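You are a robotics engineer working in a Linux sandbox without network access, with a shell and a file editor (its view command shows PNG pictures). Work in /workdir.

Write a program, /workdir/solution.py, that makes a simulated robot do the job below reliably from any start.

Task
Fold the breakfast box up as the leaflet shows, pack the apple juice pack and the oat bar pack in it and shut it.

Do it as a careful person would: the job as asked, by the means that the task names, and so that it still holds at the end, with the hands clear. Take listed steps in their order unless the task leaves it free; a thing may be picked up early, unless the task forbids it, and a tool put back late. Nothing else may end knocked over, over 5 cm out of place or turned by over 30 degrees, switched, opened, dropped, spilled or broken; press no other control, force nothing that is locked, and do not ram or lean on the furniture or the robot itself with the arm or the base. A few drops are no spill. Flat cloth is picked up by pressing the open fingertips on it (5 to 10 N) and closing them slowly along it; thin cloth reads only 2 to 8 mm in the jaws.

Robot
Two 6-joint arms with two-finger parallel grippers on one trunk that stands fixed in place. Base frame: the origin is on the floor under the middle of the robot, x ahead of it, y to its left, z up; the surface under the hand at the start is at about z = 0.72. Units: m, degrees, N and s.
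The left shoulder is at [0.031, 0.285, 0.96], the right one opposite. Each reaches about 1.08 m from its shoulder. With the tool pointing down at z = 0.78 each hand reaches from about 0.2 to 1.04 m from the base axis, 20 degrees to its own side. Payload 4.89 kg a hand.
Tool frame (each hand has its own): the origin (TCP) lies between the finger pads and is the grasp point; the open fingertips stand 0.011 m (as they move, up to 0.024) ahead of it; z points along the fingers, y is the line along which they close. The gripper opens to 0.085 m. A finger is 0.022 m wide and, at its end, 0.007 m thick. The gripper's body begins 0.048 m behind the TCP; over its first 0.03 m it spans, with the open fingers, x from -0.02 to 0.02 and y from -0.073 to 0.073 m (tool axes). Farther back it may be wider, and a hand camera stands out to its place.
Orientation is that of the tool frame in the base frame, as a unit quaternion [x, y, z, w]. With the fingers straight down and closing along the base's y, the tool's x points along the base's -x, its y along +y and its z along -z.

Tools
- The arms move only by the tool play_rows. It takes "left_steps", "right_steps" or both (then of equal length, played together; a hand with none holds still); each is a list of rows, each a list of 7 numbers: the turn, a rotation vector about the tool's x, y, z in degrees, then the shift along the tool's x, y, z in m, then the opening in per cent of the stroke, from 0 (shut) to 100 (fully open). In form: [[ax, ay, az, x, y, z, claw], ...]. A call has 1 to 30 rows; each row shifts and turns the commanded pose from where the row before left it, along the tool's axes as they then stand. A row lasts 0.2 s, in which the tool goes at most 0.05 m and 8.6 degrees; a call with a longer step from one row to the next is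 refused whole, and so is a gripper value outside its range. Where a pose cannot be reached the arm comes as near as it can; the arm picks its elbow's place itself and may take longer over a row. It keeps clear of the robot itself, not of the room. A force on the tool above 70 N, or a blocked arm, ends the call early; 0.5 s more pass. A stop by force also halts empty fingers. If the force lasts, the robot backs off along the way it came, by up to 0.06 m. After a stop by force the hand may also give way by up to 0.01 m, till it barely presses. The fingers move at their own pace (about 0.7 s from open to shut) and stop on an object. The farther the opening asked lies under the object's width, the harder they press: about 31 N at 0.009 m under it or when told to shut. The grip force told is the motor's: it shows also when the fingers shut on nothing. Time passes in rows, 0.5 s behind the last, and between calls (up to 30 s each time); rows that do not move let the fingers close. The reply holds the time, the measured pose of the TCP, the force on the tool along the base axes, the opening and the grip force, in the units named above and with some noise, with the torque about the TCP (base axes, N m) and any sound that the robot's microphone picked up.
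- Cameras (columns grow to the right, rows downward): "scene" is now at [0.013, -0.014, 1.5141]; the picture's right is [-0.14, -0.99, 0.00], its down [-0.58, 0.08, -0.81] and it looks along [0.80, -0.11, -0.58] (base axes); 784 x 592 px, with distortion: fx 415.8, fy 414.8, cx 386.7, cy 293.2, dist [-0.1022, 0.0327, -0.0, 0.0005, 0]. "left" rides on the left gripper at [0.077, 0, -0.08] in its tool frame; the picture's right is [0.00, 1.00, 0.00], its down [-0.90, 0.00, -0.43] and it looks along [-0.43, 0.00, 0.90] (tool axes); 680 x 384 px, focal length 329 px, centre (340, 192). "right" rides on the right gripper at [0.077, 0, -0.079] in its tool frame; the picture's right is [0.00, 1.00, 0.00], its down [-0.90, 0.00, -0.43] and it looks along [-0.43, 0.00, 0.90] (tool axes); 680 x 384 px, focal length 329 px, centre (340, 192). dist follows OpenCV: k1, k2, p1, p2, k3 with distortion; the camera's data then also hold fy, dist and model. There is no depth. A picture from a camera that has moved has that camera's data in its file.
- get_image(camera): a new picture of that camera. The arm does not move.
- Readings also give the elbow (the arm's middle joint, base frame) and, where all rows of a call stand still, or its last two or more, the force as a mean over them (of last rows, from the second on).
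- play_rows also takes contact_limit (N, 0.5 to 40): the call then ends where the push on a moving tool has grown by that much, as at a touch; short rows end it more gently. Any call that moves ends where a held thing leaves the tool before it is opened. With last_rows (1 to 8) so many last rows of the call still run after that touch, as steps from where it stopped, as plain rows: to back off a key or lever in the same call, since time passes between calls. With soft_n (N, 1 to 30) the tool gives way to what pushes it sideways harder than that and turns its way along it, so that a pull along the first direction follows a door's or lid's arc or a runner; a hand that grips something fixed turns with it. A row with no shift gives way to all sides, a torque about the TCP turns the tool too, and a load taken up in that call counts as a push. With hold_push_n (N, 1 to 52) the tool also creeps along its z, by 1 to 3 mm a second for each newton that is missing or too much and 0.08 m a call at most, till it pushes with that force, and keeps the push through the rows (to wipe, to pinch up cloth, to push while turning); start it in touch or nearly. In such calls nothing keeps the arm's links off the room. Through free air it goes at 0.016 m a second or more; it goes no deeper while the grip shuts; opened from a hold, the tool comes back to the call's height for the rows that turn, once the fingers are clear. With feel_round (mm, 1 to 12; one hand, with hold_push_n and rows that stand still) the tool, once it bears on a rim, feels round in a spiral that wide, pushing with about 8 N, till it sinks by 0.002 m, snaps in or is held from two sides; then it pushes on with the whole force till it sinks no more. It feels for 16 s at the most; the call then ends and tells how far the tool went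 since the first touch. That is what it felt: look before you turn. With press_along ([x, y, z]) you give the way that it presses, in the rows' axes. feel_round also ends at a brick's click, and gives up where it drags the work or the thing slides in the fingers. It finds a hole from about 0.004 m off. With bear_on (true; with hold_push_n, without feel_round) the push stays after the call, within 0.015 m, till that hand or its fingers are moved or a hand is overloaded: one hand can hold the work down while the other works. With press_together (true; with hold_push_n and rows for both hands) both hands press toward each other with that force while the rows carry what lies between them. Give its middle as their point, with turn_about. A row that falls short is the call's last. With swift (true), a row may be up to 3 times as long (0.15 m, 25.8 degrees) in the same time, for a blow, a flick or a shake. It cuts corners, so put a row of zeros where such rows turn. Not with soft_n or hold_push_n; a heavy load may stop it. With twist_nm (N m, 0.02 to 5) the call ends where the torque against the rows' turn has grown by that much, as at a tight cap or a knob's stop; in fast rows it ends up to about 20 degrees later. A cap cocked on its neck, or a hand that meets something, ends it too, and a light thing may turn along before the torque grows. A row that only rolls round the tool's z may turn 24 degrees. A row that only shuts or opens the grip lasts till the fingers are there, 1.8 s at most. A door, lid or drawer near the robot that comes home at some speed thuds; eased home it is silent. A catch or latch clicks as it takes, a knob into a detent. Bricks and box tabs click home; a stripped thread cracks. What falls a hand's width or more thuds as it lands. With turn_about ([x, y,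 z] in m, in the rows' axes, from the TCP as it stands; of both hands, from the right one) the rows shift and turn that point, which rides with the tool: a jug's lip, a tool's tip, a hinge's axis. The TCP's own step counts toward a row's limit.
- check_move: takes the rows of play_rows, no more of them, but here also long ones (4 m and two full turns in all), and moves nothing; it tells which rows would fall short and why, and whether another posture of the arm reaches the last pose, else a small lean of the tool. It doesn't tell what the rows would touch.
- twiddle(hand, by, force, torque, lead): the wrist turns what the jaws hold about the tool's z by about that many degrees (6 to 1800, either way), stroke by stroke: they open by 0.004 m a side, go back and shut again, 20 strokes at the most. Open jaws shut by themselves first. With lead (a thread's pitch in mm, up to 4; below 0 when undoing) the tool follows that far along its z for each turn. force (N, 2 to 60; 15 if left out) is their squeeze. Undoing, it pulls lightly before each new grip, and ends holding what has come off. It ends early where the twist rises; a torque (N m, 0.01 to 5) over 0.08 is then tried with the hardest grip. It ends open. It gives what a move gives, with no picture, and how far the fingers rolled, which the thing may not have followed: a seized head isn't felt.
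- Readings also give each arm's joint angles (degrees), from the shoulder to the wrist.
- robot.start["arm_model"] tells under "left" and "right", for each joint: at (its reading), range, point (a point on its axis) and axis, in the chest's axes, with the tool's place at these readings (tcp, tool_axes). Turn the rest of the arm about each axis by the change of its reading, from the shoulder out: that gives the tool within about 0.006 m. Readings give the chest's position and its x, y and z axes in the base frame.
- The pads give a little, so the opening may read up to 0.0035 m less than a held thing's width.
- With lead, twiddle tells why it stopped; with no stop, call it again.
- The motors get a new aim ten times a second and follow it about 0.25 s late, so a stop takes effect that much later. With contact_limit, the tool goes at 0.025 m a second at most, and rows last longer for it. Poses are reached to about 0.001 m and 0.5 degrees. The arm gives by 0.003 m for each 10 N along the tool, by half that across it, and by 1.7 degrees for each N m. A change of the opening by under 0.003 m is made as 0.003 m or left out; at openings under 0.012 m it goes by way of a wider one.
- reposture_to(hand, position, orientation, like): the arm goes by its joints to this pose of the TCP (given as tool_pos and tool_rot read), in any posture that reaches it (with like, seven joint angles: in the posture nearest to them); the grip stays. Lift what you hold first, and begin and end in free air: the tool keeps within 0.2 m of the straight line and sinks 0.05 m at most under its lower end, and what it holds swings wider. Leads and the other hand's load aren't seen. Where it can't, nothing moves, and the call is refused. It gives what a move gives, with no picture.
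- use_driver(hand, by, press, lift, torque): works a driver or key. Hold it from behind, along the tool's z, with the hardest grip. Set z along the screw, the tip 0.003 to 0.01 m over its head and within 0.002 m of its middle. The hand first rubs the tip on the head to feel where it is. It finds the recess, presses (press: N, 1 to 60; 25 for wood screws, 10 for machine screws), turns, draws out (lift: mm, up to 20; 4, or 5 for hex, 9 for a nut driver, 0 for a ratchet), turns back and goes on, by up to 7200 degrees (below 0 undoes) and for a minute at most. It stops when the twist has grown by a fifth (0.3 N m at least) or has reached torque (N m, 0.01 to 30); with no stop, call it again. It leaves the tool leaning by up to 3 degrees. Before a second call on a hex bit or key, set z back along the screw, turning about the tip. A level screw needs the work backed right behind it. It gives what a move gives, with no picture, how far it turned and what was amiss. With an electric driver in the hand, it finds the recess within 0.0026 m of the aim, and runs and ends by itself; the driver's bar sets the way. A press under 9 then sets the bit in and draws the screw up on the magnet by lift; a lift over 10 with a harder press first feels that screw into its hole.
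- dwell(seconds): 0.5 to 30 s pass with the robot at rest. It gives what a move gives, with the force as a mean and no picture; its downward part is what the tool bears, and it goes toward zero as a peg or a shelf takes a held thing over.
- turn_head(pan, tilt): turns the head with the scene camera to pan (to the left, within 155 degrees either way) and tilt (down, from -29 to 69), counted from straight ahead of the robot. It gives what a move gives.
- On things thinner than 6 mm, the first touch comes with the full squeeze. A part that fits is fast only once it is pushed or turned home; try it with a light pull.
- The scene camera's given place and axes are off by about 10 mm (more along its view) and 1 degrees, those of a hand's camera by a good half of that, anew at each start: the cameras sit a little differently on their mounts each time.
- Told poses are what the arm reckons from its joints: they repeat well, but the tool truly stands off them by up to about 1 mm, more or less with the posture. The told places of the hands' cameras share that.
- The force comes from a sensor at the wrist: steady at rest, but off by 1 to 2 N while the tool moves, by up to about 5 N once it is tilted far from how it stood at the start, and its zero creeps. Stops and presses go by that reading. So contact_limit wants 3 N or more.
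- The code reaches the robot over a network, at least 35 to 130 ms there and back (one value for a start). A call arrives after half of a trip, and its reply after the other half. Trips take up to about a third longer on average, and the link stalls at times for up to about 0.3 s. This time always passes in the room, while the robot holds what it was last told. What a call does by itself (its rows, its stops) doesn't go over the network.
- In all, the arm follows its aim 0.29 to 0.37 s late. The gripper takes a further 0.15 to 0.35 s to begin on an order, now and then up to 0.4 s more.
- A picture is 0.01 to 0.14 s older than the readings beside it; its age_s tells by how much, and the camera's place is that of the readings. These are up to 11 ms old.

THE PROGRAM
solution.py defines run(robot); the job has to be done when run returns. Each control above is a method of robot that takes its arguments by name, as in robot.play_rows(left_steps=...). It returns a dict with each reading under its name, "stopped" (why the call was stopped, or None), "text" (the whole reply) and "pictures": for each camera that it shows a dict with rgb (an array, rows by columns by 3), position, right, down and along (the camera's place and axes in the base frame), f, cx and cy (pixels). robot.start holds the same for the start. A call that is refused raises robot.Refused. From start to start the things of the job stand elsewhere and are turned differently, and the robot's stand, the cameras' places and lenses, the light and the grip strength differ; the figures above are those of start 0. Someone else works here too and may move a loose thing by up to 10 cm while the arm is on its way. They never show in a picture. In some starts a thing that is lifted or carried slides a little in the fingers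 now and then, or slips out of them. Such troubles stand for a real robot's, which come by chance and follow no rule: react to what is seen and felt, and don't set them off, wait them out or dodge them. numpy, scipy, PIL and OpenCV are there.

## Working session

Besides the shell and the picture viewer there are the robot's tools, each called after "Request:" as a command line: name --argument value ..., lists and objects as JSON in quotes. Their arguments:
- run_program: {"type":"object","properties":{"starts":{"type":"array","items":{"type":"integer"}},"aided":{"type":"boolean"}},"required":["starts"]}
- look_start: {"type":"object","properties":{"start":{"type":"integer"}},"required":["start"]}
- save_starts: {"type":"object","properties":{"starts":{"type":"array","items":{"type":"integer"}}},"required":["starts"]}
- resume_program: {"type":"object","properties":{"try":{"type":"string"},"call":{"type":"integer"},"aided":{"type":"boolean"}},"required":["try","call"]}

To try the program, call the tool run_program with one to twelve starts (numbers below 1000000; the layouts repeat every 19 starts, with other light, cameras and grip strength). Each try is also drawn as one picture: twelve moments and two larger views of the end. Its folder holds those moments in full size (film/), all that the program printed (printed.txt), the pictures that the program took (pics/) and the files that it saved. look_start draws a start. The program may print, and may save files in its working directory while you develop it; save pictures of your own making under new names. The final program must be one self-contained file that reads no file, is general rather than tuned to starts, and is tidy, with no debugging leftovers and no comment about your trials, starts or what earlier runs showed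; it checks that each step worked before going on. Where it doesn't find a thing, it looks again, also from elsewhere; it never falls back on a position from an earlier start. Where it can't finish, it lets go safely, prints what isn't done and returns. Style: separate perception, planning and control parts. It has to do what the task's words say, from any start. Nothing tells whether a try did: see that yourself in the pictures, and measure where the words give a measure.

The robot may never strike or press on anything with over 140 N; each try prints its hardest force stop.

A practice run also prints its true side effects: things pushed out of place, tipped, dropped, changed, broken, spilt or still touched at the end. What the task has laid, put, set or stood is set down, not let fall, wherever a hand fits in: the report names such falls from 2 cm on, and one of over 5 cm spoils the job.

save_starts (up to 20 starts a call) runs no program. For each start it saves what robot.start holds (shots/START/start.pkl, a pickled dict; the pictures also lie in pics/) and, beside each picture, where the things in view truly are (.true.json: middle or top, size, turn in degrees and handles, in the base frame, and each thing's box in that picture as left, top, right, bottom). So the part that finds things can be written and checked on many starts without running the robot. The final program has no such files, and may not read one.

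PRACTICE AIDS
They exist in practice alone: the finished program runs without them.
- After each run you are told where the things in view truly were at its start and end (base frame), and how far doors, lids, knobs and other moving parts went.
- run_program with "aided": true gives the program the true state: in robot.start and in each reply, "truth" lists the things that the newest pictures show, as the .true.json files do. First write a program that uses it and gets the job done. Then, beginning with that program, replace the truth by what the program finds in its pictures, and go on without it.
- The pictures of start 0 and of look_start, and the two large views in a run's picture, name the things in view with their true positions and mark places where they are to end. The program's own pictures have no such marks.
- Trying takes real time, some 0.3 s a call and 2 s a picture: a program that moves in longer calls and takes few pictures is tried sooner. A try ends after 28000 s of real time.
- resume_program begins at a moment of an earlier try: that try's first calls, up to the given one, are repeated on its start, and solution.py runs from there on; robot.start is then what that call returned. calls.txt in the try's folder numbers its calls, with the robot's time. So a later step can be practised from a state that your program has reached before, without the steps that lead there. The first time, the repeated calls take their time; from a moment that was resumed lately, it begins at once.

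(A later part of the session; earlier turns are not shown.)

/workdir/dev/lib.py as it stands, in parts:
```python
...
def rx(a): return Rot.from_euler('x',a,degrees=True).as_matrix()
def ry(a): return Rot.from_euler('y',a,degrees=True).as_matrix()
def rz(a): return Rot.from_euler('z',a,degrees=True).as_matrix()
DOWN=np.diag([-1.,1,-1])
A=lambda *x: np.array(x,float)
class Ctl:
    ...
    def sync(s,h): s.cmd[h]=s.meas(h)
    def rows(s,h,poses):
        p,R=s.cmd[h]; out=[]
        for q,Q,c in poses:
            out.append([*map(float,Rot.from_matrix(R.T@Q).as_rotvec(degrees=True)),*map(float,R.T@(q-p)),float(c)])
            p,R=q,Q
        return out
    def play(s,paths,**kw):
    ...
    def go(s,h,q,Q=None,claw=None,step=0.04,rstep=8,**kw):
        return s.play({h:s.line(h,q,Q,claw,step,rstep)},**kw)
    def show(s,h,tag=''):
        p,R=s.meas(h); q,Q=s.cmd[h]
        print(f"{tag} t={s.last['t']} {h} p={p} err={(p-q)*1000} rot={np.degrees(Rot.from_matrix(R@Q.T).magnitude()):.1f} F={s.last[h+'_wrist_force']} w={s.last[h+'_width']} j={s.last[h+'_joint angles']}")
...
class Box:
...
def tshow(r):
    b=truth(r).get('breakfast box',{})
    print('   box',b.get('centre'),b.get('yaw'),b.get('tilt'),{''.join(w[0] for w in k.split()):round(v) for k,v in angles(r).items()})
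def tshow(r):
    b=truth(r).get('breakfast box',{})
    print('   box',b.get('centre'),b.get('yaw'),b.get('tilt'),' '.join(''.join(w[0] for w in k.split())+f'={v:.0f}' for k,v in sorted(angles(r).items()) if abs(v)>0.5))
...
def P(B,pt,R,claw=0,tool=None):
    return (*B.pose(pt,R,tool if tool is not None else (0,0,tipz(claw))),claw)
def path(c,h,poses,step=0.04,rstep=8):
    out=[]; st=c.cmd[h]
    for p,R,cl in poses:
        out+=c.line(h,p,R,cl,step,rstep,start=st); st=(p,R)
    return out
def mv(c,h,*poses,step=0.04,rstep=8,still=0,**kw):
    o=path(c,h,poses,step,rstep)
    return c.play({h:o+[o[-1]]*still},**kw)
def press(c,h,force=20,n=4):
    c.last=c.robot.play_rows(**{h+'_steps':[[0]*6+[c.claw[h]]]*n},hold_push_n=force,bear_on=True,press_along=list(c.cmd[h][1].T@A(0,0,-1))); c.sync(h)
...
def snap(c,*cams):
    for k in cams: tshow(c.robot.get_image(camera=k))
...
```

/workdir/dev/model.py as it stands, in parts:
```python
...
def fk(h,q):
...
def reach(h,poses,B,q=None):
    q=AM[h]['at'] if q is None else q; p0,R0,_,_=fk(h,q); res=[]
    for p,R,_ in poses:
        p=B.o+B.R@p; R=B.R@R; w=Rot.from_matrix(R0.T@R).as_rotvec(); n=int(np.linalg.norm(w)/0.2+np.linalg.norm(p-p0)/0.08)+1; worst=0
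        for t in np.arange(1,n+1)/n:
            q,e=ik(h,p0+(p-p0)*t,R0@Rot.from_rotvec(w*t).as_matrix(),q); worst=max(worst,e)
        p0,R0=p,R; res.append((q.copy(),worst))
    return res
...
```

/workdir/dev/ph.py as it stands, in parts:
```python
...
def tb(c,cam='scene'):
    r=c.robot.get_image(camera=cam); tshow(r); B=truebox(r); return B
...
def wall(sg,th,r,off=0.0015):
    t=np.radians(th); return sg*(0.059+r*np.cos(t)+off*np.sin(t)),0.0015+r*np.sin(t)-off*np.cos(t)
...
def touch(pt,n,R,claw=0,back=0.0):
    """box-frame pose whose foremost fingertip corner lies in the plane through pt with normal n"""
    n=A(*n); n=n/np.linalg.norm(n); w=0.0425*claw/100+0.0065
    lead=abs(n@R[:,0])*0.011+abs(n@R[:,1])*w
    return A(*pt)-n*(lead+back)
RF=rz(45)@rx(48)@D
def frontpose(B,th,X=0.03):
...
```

Request:
resume_program --try "019_start17" --call 34 --aided true

```text
start 17: the program ran to its end; ended at 73 s after 17 calls; force stops 0; side effects: togo is still touched; picture: runs/020_start17/film.png
truly, at the start (base frame, m): breakfast box middle [0.597, 0.054, 0.721], turned -90.0 degrees; apple juice pack middle [0.688, 0.334, 0.736], turned 81.0 degrees; breakfast box inside top [0.601, 0.054, 0.723], turned -90.0 degrees; oat bar pack middle [0.837, -0.156, 0.729], turned 22.0 degrees; green hopper middle [0.64, 0.515, 0.767], turned -83.0 degrees; breakfast box right inner wall middle [0.596, -0.149, 0.721], turned to 0.0 degrees (shut 90.0, open 0.0); breakfast box right wall top middle [0.596, -0.112, 0.721], turned to 0.0 degrees (shut 90.0, open 0.0); hopper lid middle [0.535, 0.5, 0.733], turned -80.0 degrees; breakfast box left inner wall middle [0.598, 0.257, 0.721], turned to 0.0 degrees (shut 90.0, open 0.0); breakfast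 box right outer wall middle [0.596, -0.074, 0.721], turned to -0.0 degrees (shut 90.0, open 0.0); chute middle [0.63, 0.62, 0.762], turned -85.0 degrees; breakfast box left wall top middle [0.598, 0.22, 0.721], turned to 0.0 degrees (shut 90.0, open 0.0); breakfast box right back ear middle [0.688, -0.063, 0.721], turned to 0.0 degrees (shut 90.0, open 0.0); breakfast box right front ear middle [0.504, -0.062, 0.721], turned to -0.0 degrees (shut 90.0, open 0.0); paddle wheel middle [0.531, 0.603, 0.738], turned 8.0 degrees; breakfast box left outer wall middle [0.598, 0.182, 0.721], turned to -0.0 degrees (shut 90.0, open 0.0)
truly, at the end (base frame, m): breakfast box middle [0.487, -0.001, 0.721], turned -89.0 degrees; apple juice pack middle [0.688, 0.334, 0.736], turned 81.0 degrees; breakfast box inside top [0.491, -0.001, 0.723], turned -89.0 degrees; oat bar pack middle [0.837, -0.156, 0.729], turned 22.0 degrees; breakfast box back wall middle [0.56, 0.0, 0.753], turned to 64.4 degrees (shut 90.0, open 0.0); breakfast box left back ear middle [0.558, 0.116, 0.751], turned to 0.0 degrees (shut 90.0, open 0.0); breakfast box left outer wall middle [0.485, 0.127, 0.721], turned to 0.0 degrees (shut 90.0, open 0.0); breakfast box right front ear middle [0.396, -0.118, 0.722], turned to 0.0 degrees (shut 90.0, open 0.0); breakfast box lid middle [0.599, 0.001, 0.836], turned to 1.0 degrees (shut 90.0, open 0.0); breakfast box front wall middle [0.393, -0.002, 0.722], turned to 0.0 degrees (shut 90.0, open 0.0); breakfast box left wall top middle [0.484, 0.165, 0.722], turned to 0.1 degrees (shut 90.0, open 0.0); breakfast box left lid wing middle [0.598, 0.108, 0.836], turned to 0.0 degrees (shut 90.0, open 0.0); breakfast box left front ear middle [0.393, 0.114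, 0.722], turned to 0.0 degrees (shut 90.0, open 0.0); breakfast box right back ear middle [0.561, -0.116, 0.751], turned to 0.0 degrees (shut 90.0, open 0.0); breakfast box right outer wall middle [0.488, -0.129, 0.721], turned to -0.0 degrees (shut 90.0, open 0.0); breakfast box left inner wall middle [0.484, 0.202, 0.722], turned to -0.0 degrees (shut 90.0, open 0.0)
truly, parts that move: breakfast box right inner wall turns from 90 (shut) to 0 (open) degrees: 0 at the start, 0 to 0 on the way, -0 at the end; breakfast box right wall top turns from 90 (shut) to 0 (open) degrees: 0 at the start, 0 to 0.1 on the way, 0.1 at the end; breakfast box left inner wall turns from 90 (shut) to 0 (open) degrees: 0 at the start, 0 to 0 on the way, -0 at the end; breakfast box right outer wall turns from 90 (shut) to 0 (open) degrees: -0 at the start, -0 to -0 on the way, -0 at the end; breakfast box left wall top turns from 90 (shut) to 0 (open) degrees: 0 at the start, 0 to 0.1 on the way, 0.1 at the end; breakfast box right back ear turns from 90 (shut) to 0 (open) degrees: 0 at the start, 0 to 0 on the way, 0 at the end; breakfast box right front ear turns from 90 (shut) to 0 (open) degrees: -0 at the start, -0 to -0 on the way, 0 at the end; breakfast box left outer wall turns from 90 (shut) to 0 (open) degrees: -0 at the start, -0 to -0 on the way, 0 at the end
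   box [0.486, -0.001, 0.721] -89.0 0 bw=64 l=1
  SHORT ["right hand out of reach, approached as far as the arm can: row 11 (row 11: the arm would meet the robot's body; short by 0.02 m and 6.0 degrees)"]
 t=59.0 l p=[0.5163 0.0332 0.7454] e=[0. 0. 0.] r=0.0 F=[-5.8, 1.6, 24.7] w=0.0
   box [0.486, -0.001, 0.721] -89.0 0 bw=64 l=1
  SHORT ["right hand out of reach, approached as far as the arm can: row 4 (row 4: the arm would meet the robot's body; short by 0.024 m and 3.0 degrees)"]
  SHORT ["right hand out of reach, approached as far as the arm can: row 1 (row 1: the arm would meet the robot's body; short by 0.026 m and 4.0 degrees)"]
 t=61.5 r p=[ 0.3636 -0.0837  0.7524] e=[0. 0. 0.] r=0.0 F=[1.0, 1.4, 2.3] w=0.0
   box [0.486, -0.001, 0.721] -89.0 0 bw=64 l=1
 t=63.4 r p=[ 0.439  -0.0446  0.7813] e=[-0.3 -0.3 -0.3] r=0.3 F=[0.3, 1.5, 2.2] w=0.0
   box [0.486, -0.001, 0.721] -89.0 0 bw=64 l=1
 t=64.5 r p=[ 0.4459 -0.0446  0.7776] e=[ 0.1 -0.4  0. ] r=0.3 F=[0.8, 2.3, 2.6] w=0.0
   box [0.486, -0.001, 0.721] -89.0 0 bw=64 l=1
 t=65.6 r p=[ 0.4517 -0.044   0.7728] e=[-0.   0.1  0.3] r=0.3 F=[0.2, 1.2, 2.5] w=0.0
   box [0.486, -0.001, 0.721] -89.0 0 bw=64 l=1
 t=66.8 r p=[ 0.4568 -0.0442  0.7664] e=[-0.2 -0.2  0.1] r=0.3 F=[-0.1, 1.4, 2.7] w=0.0
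   box [0.486, -0.001, 0.721] -89.0 0 bw=64 l=1
   box [0.486, -0.001, 0.721] -89.0 0 bw=64 l=1
   box [0.487, -0.001, 0.721] -89.0 0 bw=64 l=1
   box [0.487, -0.001, 0.721] -89.0 0 bw=64 l=1
```

```bash
cd /workdir; ls runs/020_start17/film; cat > solution.py <<'E'
import sys,os,time,pickle
sys.path.insert(0,'/workdir/dev')
from ph import *
def run(robot):
    c=Ctl(robot)
    c.go('left',[0.55,0.45,1.0],DOWN); c.go('right',[0.5,-0.15,0.85],DOWN)
    B=Box((0.487,0),-90); out=[]
    for pt in ((0.04,-0.15,-0.02),(0.04,-0.11,-0.02),(0.15,-0.07,-0.02),(0.04,-0.07,0.02)):
      for az in (0,25,50,75):
        s=''
        for tl in (25,35,45,55,65):
            p,R,_=P(B,pt,rz(az)@rx(tl)@D)
            r=robot.check_move(right_steps=c.rows('right',[(p,R,0)]))
            ok='short' not in r['text'] and 'meet' not in r['text']
            if not out or (not ok and all(o[2] for o in out)): print({k:str(v)[:400] for k,v in r.items()})
            out.append((p,R,ok,r['text'])); s+='.' if ok else 'X'
        print(pt,az,s)
    pickle.dump(out,open('probe.pkl','wb'))
E
```

```text
00_26s.png
01_32s.png
02_39s.png
03_44s.png
04_51s.png
05_51s.png
06_59s.png
07_65s.png
08_70s.png
09_70s.png
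10_73s.png
11_73s.png
```

Request:
resume_program --try "017_start17" --call 4

```text
start 17: the program ran to its end; ended at 23 s after 82 calls; force stops 0; side effects: none; picture: runs/021_start17/film.png
truly, at the start (base frame, m): breakfast box middle [0.597, 0.054, 0.721], turned -90.0 degrees; apple juice pack middle [0.688, 0.334, 0.736], turned 81.0 degrees; breakfast box inside top [0.601, 0.054, 0.723], turned -90.0 degrees; oat bar pack middle [0.837, -0.156, 0.729], turned 22.0 degrees; green hopper middle [0.64, 0.515, 0.767], turned -83.0 degrees; breakfast box right inner wall middle [0.596, -0.149, 0.721], turned to 0.0 degrees (shut 90.0, open 0.0); breakfast box right wall top middle [0.596, -0.112, 0.721], turned to 0.0 degrees (shut 90.0, open 0.0); hopper lid middle [0.535, 0.5, 0.733], turned -80.0 degrees; breakfast box left inner wall middle [0.598, 0.257, 0.721], turned to 0.0 degrees (shut 90.0, open 0.0); breakfast box right outer wall middle [0.596, -0.074, 0.721], turned to -0.0 degrees (shut 90.0, open 0.0); chute middle [0.63, 0.62, 0.762], turned -85.0 degrees; breakfast box left wall top middle [0.598, 0.22, 0.721], turned to 0.0 degrees (shut 90.0, open 0.0); breakfast box right back ear middle [0.688, -0.063, 0.721], turned to 0.0 degrees (shut 90.0, open 0.0); breakfast box right front ear middle [0.504, -0.062, 0.721], turned to -0.0 degrees (shut 90.0, open 0.0); paddle wheel middle [0.531, 0.603, 0.738], turned 8.0 degrees; breakfast box left outer wall middle [0.598, 0.182, 0.721], turned to -0.0 degrees (shut 90.0, open 0.0)
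truly, at the end (base frame, m): breakfast box middle [0.487, -0.001, 0.722], turned -90.0 degrees; apple juice pack middle [0.688, 0.334, 0.736], turned 81.0 degrees; breakfast box inside top [0.491, -0.001, 0.723], turned -90.0 degrees; oat bar pack middle [0.837, -0.156, 0.729], turned 22.0 degrees; breakfast box right wall top middle [0.488, -0.167, 0.722], turned to 0.1 degrees (shut 90.0, open 0.0); breakfast box right outer wall middle [0.488, -0.129, 0.721], turned to -0.0 degrees (shut 90.0, open 0.0); breakfast box right inner wall middle [0.488, -0.205, 0.722], turned to -0.0 degrees (shut 90.0, open 0.0); breakfast box right back ear middle [0.58, -0.117, 0.722], turned to 0.0 degrees (shut 90.0, open 0.0); breakfast box right front ear middle [0.396, -0.118, 0.722], turned to 0.0 degrees (shut 90.0, open 0.0); breakfast box back wall middle [0.581, -0.001, 0.722], turned to -0.0 degrees (shut 90.0, open 0.0); breakfast box right lid wing middle [0.673, -0.108, 0.722], turned to 0.0 degrees (shut 90.0, open 0.0); breakfast box front wall middle [0.394, -0.002, 0.722], turned to 0.0 degrees (shut 90.0, open 0.0); green hopper middle [0.64, 0.515, 0.767], turned -83.0 degrees; breakfast box lid middle [0.673, 0.0, 0.721], turned to 0.0 degrees (shut 90.0, open 0.0); hopper lid middle [0.535, 0.5, 0.733], turned -80.0 degrees; chute middle [0.63, 0.62, 0.762], turned -85.0 degrees
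truly, parts that move: breakfast box right inner wall turns from 90 (shut) to 0 (open) degrees: 0 at the start, 0 to 0 on the way, -0 at the end; breakfast box right wall top turns from 90 (shut) to 0 (open) degrees: 0 at the start, 0 to 0.1 on the way, 0.1 at the end; breakfast box left inner wall turns from 90 (shut) to 0 (open) degrees: 0 at the start, 0 to 0 on the way, -0 at the end; breakfast box right outer wall turns from 90 (shut) to 0 (open) degrees: -0 at the start, -0 to -0 on the way, -0 at the end; breakfast box left wall top turns from 90 (shut) to 0 (open) degrees: 0 at the start, 0 to 0.1 on the way, 0.1 at the end; breakfast box right back ear turns from 90 (shut) to 0 (open) degrees: 0 at the start, 0 to 0 on the way, 0 at the end; breakfast box right front ear turns from 90 (shut) to 0 (open) degrees: -0 at the start, -0 to -0 on the way, 0 at the end; breakfast box left outer wall turns from 90 (shut) to 0 (open) degrees: -0 at the start, -0 to -0 on the way, -0 at the end
{'stopped': 'None', 'text': 'every row is in reach', 'every row is in reach': '', 'pictures': '{}'}
{'stopped': 'None', 'text': "right hand would fall short: row 1 (row 1: the arm would meet the robot's body; short by 0.014 m and 3.0 degrees; no clear posture reaches the last pose from here; it does with the tool turned by [-11.0, 0.0, -11.0] degrees about the base axes)", 'right hand would fall short': "row 1 (row 1: the arm would meet the robot's body; short by 0.014 m and 3.0 degrees; no clear posture reaches the last pose from here; it does with the tool turned by [-11.0, 0.0, -11.0] degrees about the base axes)", 'pictures': '{}'}
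(0.04, -0.15, -0.02) 0 ..XXX
(0.04, -0.15, -0.02) 25 ..XXX
(0.04, -0.15, -0.02) 50 ..XXX
(0.04, -0.15, -0.02) 75 ...XX
(0.04, -0.11, -0.02) 0 ..XXX
(0.04, -0.11, -0.02) 25 ..XXX
(0.04, -0.11, -0.02) 50 ..XXX
(0.04, -0.11, -0.02) 75 .....
(0.15, -0.07, -0.02) 0 ..XXX
(0.15, -0.07, -0.02) 25 ..XXX
(0.15, -0.07, -0.02) 50 ..XXX
(0.15, -0.07, -0.02) 75 ....X
(0.04, -0.07, 0.02) 0 ...XX
(0.04, -0.07, 0.02) 25 ...XX
(0.04, -0.07, 0.02) 50 ...XX
(0.04, -0.07, 0.02) 75 .....
```

View /workdir/runs/020_start17/film.png

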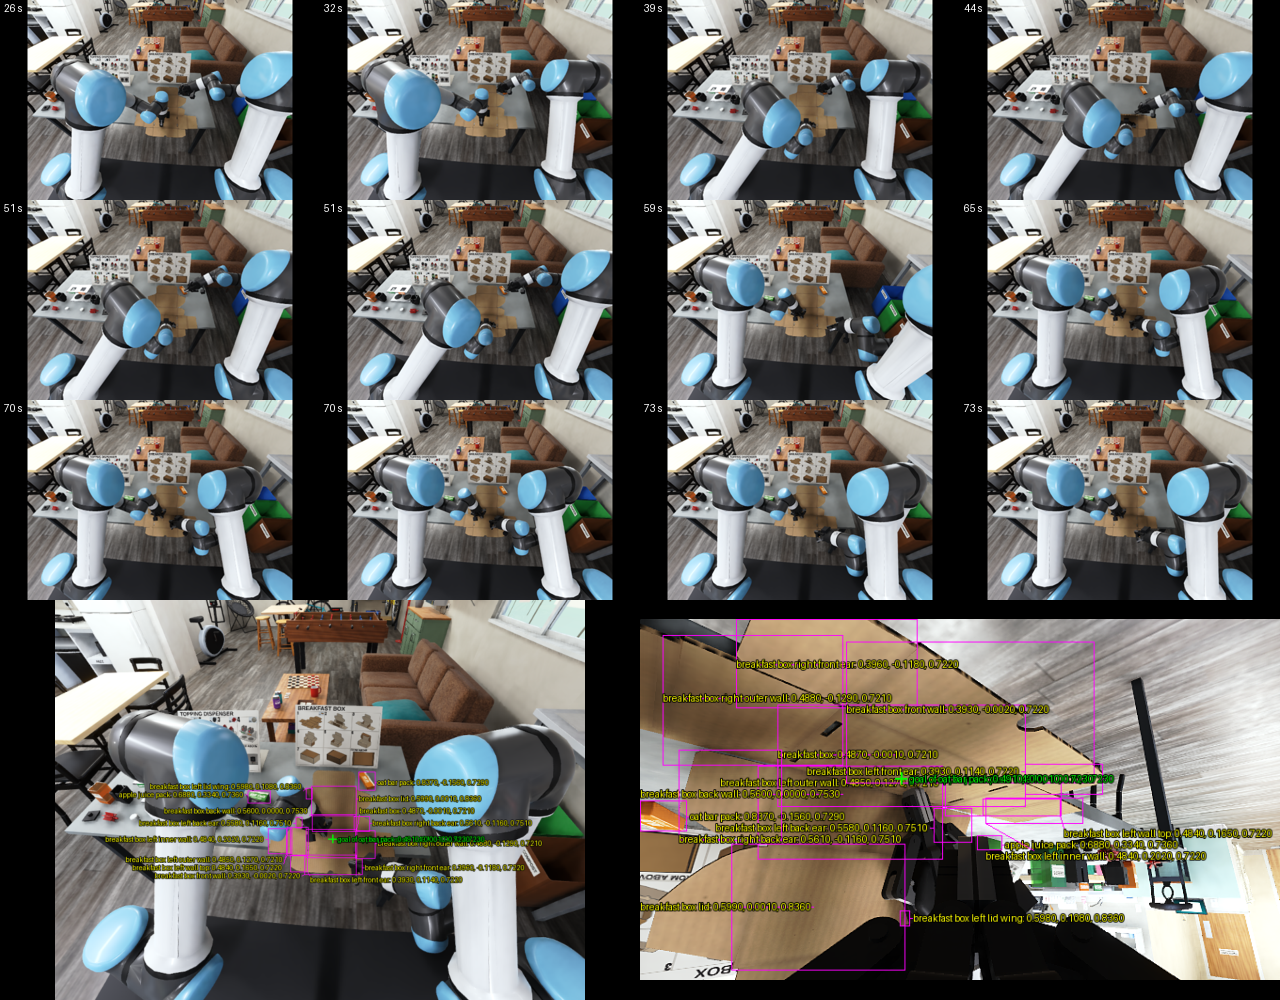

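```bash
cd /workdir/dev; cat > t2.py <<'E'
from model import *
out=pickle.load(open('/workdir/runs/021_start17/probe.pkl','rb'))
I=Box((0,0),0); I.o=A(0,0,0); L=[]
for p,R,ok,t in out:
    q,e=reach('right',[(p,R,0)],I)[0]; _,_,pts,ax=fk('right',q)
    L.append((ok,pts[5][0].round(3),pts[5][1].round(3),pts[5][2].round(3),pts[4][0].round(3),int(q[3]),int(q[4])))
L=np.array(L); L=L[np.argsort(L[:,3])]
print(L[(L[:,3]<0.87)&(L[:,3]>0.77)])
E
python3 t2.py | head -60; cd ..; python3 - <<'E'
s=open('dev/ph.py').read()
s=s[:s.index('RF=rz(45)')]
s+='''RF=ry(10)@rx(35)@D
def frontpose(B,th,X=0.03):
    t=np.radians(th); n=A(0,np.sin(t),np.cos(t))
    if th<55: return P(B,A(X,*wall(-1,th,0.0683))+0.017*RF[:,2]+0.012*RF[:,0],RF)
    return P(B,touch([X,*wall(-1,th,0.051)],n,RF),RF)
def front(c,B):
    mv(c,'left',(c.cmd['left'][0]+[0,0,0.03],c.cmd['left'][1],c.claw['left']+6)); c.sync('left')
    H=rx(3)@ry(-22)@D
    p,R,_=frontpose(B,0)
    c.play({'left':path(c,'left',[P(B,[-0.025,0.032,0.04],H,0),P(B,[-0.025,0.032,0.012],H,0)]),'right':path(c,'right',[P(B,[0.22,0.0,0.17],ry(30)@D),P(B,[0.06,-0.15,0.06],RF),(p-0.04*R[:,2]+0.005*R[:,0],R,0),(p+0.005*R[:,0],R,0)])})
    mv(c,'left',P(B,[-0.025,0.032,0.003],H,0),step=0.003)
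    press(c,'left',25); c.show('left'); B=tb(c)
    for ths in (range(0,41,10),range(50,91,10),(100,110,118,125),(130,135),(140,145),(150,155)):
        mv(c,'right',*[frontpose(B,t) for t in ths],step=0.03); c.show('right'); tshow(c.last)
    c.robot.dwell(seconds=2.5); snap(c,'scene')
    mv(c,'right',*[frontpose(B,t) for t in (145,130,115,100,85,70)],P(B,[0.06,-0.13,0.09],RF)); snap(c,'scene','right')
'''
open('dev/ph.py','w').write(s)
E
cat > solution.py <<'E'
import sys,os,time,pickle
sys.path.insert(0,'/workdir/dev')
from ph import *
def run(robot):
    c=Ctl(robot)
    B=tb(c)
    front(c,B)
E
```

```text
[[  0.      0.162  -0.256   0.772   0.193 147.    273.   ]
 [  0.      0.136  -0.172   0.772   0.221 138.    259.   ]
 [  0.      0.142  -0.233   0.773   0.196 145.    273.   ]
 [  0.      0.099  -0.177   0.773   0.193 140.    261.   ]
 [  0.      0.139  -0.089   0.774   0.241 127.    241.   ]
 [  0.      0.179  -0.229   0.774   0.225 143.    265.   ]
 [  0.      0.147  -0.189   0.777   0.222 140.    257.   ]
 [  0.      0.115  -0.104   0.789   0.22  131.    230.   ]
 [  0.      0.198  -0.305   0.793   0.179 151.    265.   ]
 [  0.      0.079  -0.112   0.795   0.19  133.    227.   ]
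 [  1.      0.271  -0.276   0.798   0.277 141.    237.   ]
 [  0.      0.195  -0.264   0.802   0.214 148.    247.   ]
 [  1.      0.234  -0.262   0.804   0.25  144.    237.   ]
 [  0.      0.173  -0.167   0.811   0.25  139.    251.   ]
 [  0.      0.217  -0.227   0.815   0.257 143.    254.   ]
 [  0.      0.152  -0.166   0.818   0.234 141.    242.   ]
 [  0.      0.178  -0.248   0.818   0.212 149.    259.   ]
 [  0.      0.152  -0.219   0.82    0.212 148.    253.   ]
 [  0.      0.116  -0.172   0.82    0.206 143.    244.   ]
 [  0.      0.189  -0.215   0.821   0.241 145.    246.   ]
 [  0.      0.165  -0.192   0.824   0.234 144.    241.   ]
 [  0.      0.152  -0.097   0.825   0.25  131.    226.   ]
 [  0.      0.262  -0.35    0.829   0.219 150.    202.   ]
 [  0.      0.211  -0.291   0.835   0.207 153.    248.   ]
 [  0.      0.136  -0.107   0.835   0.236 134.    217.   ]
 [  0.      0.101  -0.113   0.84    0.207 136.    216.   ]
 [  1.      0.202  -0.244   0.843   0.234 149.    232.   ]
 [  1.      0.24   -0.242   0.846   0.268 145.    223.   ]
 [  1.      0.273  -0.26    0.846   0.287 143.    223.   ]
 [  1.      0.264  -0.335   0.852   0.232 151.    206.   ]
 [  1.      0.189  -0.161   0.858   0.263 140.    233.   ]
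 [  1.      0.2    -0.238   0.861   0.237 150.    236.   ]
 [  1.      0.174  -0.156   0.861   0.254 141.    222.   ]
 [  1.      0.167  -0.2     0.862   0.233 148.    230.   ]
 [  1.      0.138  -0.162   0.862   0.226 144.    225.   ]
 [  1.      0.226  -0.211   0.862   0.272 144.    233.   ]
 [  1.      0.204  -0.195   0.863   0.262 144.    225.   ]
 [  1.      0.19   -0.192   0.866   0.253 145.    224.   ]]
```

Request:
resume_program --try "019_start17" --call 34 --aided true

```text
start 17: the program ran to its end; ended at 75 s after 17 calls; force stops 0; side effects: togo is still touched; picture: runs/022_start17/film.png
truly, at the start (base frame, m): breakfast box middle [0.597, 0.054, 0.721], turned -90.0 degrees; apple juice pack middle [0.688, 0.334, 0.736], turned 81.0 degrees; breakfast box inside top [0.601, 0.054, 0.723], turned -90.0 degrees; oat bar pack middle [0.837, -0.156, 0.729], turned 22.0 degrees; green hopper middle [0.64, 0.515, 0.767], turned -83.0 degrees; breakfast box right inner wall middle [0.596, -0.149, 0.721], turned to 0.0 degrees (shut 90.0, open 0.0); breakfast box right wall top middle [0.596, -0.112, 0.721], turned to 0.0 degrees (shut 90.0, open 0.0); hopper lid middle [0.535, 0.5, 0.733], turned -80.0 degrees; breakfast box left inner wall middle [0.598, 0.257, 0.721], turned to 0.0 degrees (shut 90.0, open 0.0); breakfast box right outer wall middle [0.596, -0.074, 0.721], turned to -0.0 degrees (shut 90.0, open 0.0); chute middle [0.63, 0.62, 0.762], turned -85.0 degrees; breakfast box left wall top middle [0.598, 0.22, 0.721], turned to 0.0 degrees (shut 90.0, open 0.0); breakfast box right back ear middle [0.688, -0.063, 0.721], turned to 0.0 degrees (shut 90.0, open 0.0); breakfast box right front ear middle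 [0.504, -0.062, 0.721], turned to -0.0 degrees (shut 90.0, open 0.0); paddle wheel middle [0.531, 0.603, 0.738], turned 8.0 degrees; breakfast box left outer wall middle [0.598, 0.182, 0.721], turned to -0.0 degrees (shut 90.0, open 0.0)
truly, at the end (base frame, m): breakfast box middle [0.488, -0.002, 0.721], turned -88.0 degrees; apple juice pack middle [0.688, 0.334, 0.736], turned 81.0 degrees; breakfast box inside top [0.492, -0.002, 0.723], turned -88.0 degrees; oat bar pack middle [0.837, -0.156, 0.729], turned 22.0 degrees; breakfast box back wall middle [0.563, 0.001, 0.752], turned to 63.4 degrees (shut 90.0, open 0.0); breakfast box left back ear middle [0.559, 0.117, 0.751], turned to 0.0 degrees (shut 90.0, open 0.0); breakfast box front wall middle [0.425, -0.004, 0.755], turned to 83.3 degrees (shut 90.0, open 0.0); breakfast box left outer wall middle [0.485, 0.126, 0.721], turned to 0.0 degrees (shut 90.0, open 0.0); breakfast box right front ear middle [0.424, -0.12, 0.754], turned to -10.0 degrees (shut 90.0, open 0.0); breakfast box left front ear middle [0.417, 0.112, 0.754], turned to -10.0 degrees (shut 90.0, open 0.0); breakfast box lid middle [0.603, 0.002, 0.835], turned to 0.8 degrees (shut 90.0, open 0.0); breakfast box left wall top middle [0.483, 0.164, 0.722], turned to 0.1 degrees (shut 90.0, open 0.0); breakfast box left lid wing middle [0.6, 0.109, 0.835], turned to 0.0 degrees (shut 90.0, open 0.0); breakfast box right back ear middle [0.566, -0.116, 0.751], turned to 0.0 degrees (shut 90.0, open 0.0); breakfast box right outer wall middle [0.492, -0.13, 0.721], turned to -0.0 degrees (shut 90.0, open 0.0); breakfast box left inner wall middle [0.482, 0.201, 0.722], turned to -0.0 degrees (shut 90.0, open 0.0)
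truly, parts that move: breakfast box right inner wall turns from 90 (shut) to 0 (open) degrees: 0 at the start, 0 to 0 on the way, 0 at the end; breakfast box right wall top turns from 90 (shut) to 0 (open) degrees: 0 at the start, 0 to 0.1 on the way, 0.1 at the end; breakfast box left inner wall turns from 90 (shut) to 0 (open) degrees: 0 at the start, 0 to 0 on the way, -0 at the end; breakfast box right outer wall turns from 90 (shut) to 0 (open) degrees: -0 at the start, -0 to -0 on the way, -0 at the end; breakfast box left wall top turns from 90 (shut) to 0 (open) degrees: 0 at the start, 0 to 0.1 on the way, 0.1 at the end; breakfast box right back ear turns from 90 (shut) to 0 (open) degrees: 0 at the start, 0 to 0 on the way, 0 at the end; breakfast box right front ear turns from 90 (shut) to 0 (open) degrees: -0 at the start, -25.6 to -0 on the way, -10 at the end; breakfast box left outer wall turns from 90 (shut) to 0 (open) degrees: -0 at the start, -0 to -0 on the way, 0 at the end
   box [0.486, -0.001, 0.721] -89.0 0 bw=64 l=1
 t=60.0 l p=[0.5158 0.034  0.7453] e=[0. 0. 0.] r=0.0 F=[-5.2, 1.9, 24.8] w=0.0
   box [0.486, -0.001, 0.721] -89.0 0 bw=64 l=1
 t=61.9 r p=[ 0.3587 -0.0336  0.7632] e=[-1.9 -0.6  0.3] r=0.4 F=[-4.1, 0.0, -0.5] w=0.0
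   box [0.487, -0.001, 0.721] -89.0 0 bw=64 fw=38 l=1
 t=63.6 r p=[ 0.4028 -0.0358  0.7919] e=[-0.7  0.   0.3] r=0.5 F=[-2.9, 0.9, 0.0] w=0.0
   box [0.488, -0.002, 0.721] -88.0 0 bw=63 fw=87 l=1
 t=65.1 r p=[ 0.4374 -0.0352  0.7866] e=[-1.   0.   0.8] r=0.4 F=[-3.1, 1.7, 1.8] w=0.0
   box [0.488, -0.002, 0.721] -88.0 0 bw=63 fw=121 l=1
 t=66.2 r p=[ 0.4467 -0.0352  0.7815] e=[-0.3 -0.1  1.8] r=0.3 F=[-1.5, 2.2, 3.9] w=0.0
   box [0.488, -0.002, 0.721] -88.0 0 bw=63 fw=131 l=1
 t=67.3 r p=[ 0.4528 -0.0349  0.775 ] e=[-1.5  0.   3.1] r=0.2 F=[-4.1, -0.6, 8.6] w=0.0
   box [0.488, -0.002, 0.721] -88.0 0 bw=63 fw=139 lfe=-8 l=1 rfe=-8
 t=68.5 r p=[ 0.4562 -0.0349  0.7705] e=[-2.2 -0.   4.4] r=0.3 F=[-6.3, -0.6, 12.1] w=0.0
   box [0.488, -0.002, 0.721] -88.0 0 bw=63 fw=145 lfe=-21 l=1 rfe=-21
   box [0.488, -0.002, 0.721] -88.0 0 bw=63 fw=146 lfe=-26 l=1 rfe=-26
   box [0.488, -0.002, 0.721] -88.0 0 bw=63 fw=83 lfe=-10 l=1 rfe=-10
   box [0.488, -0.002, 0.721] -88.0 0 bw=63 fw=83 lfe=-10 l=1 rfe=-10
```

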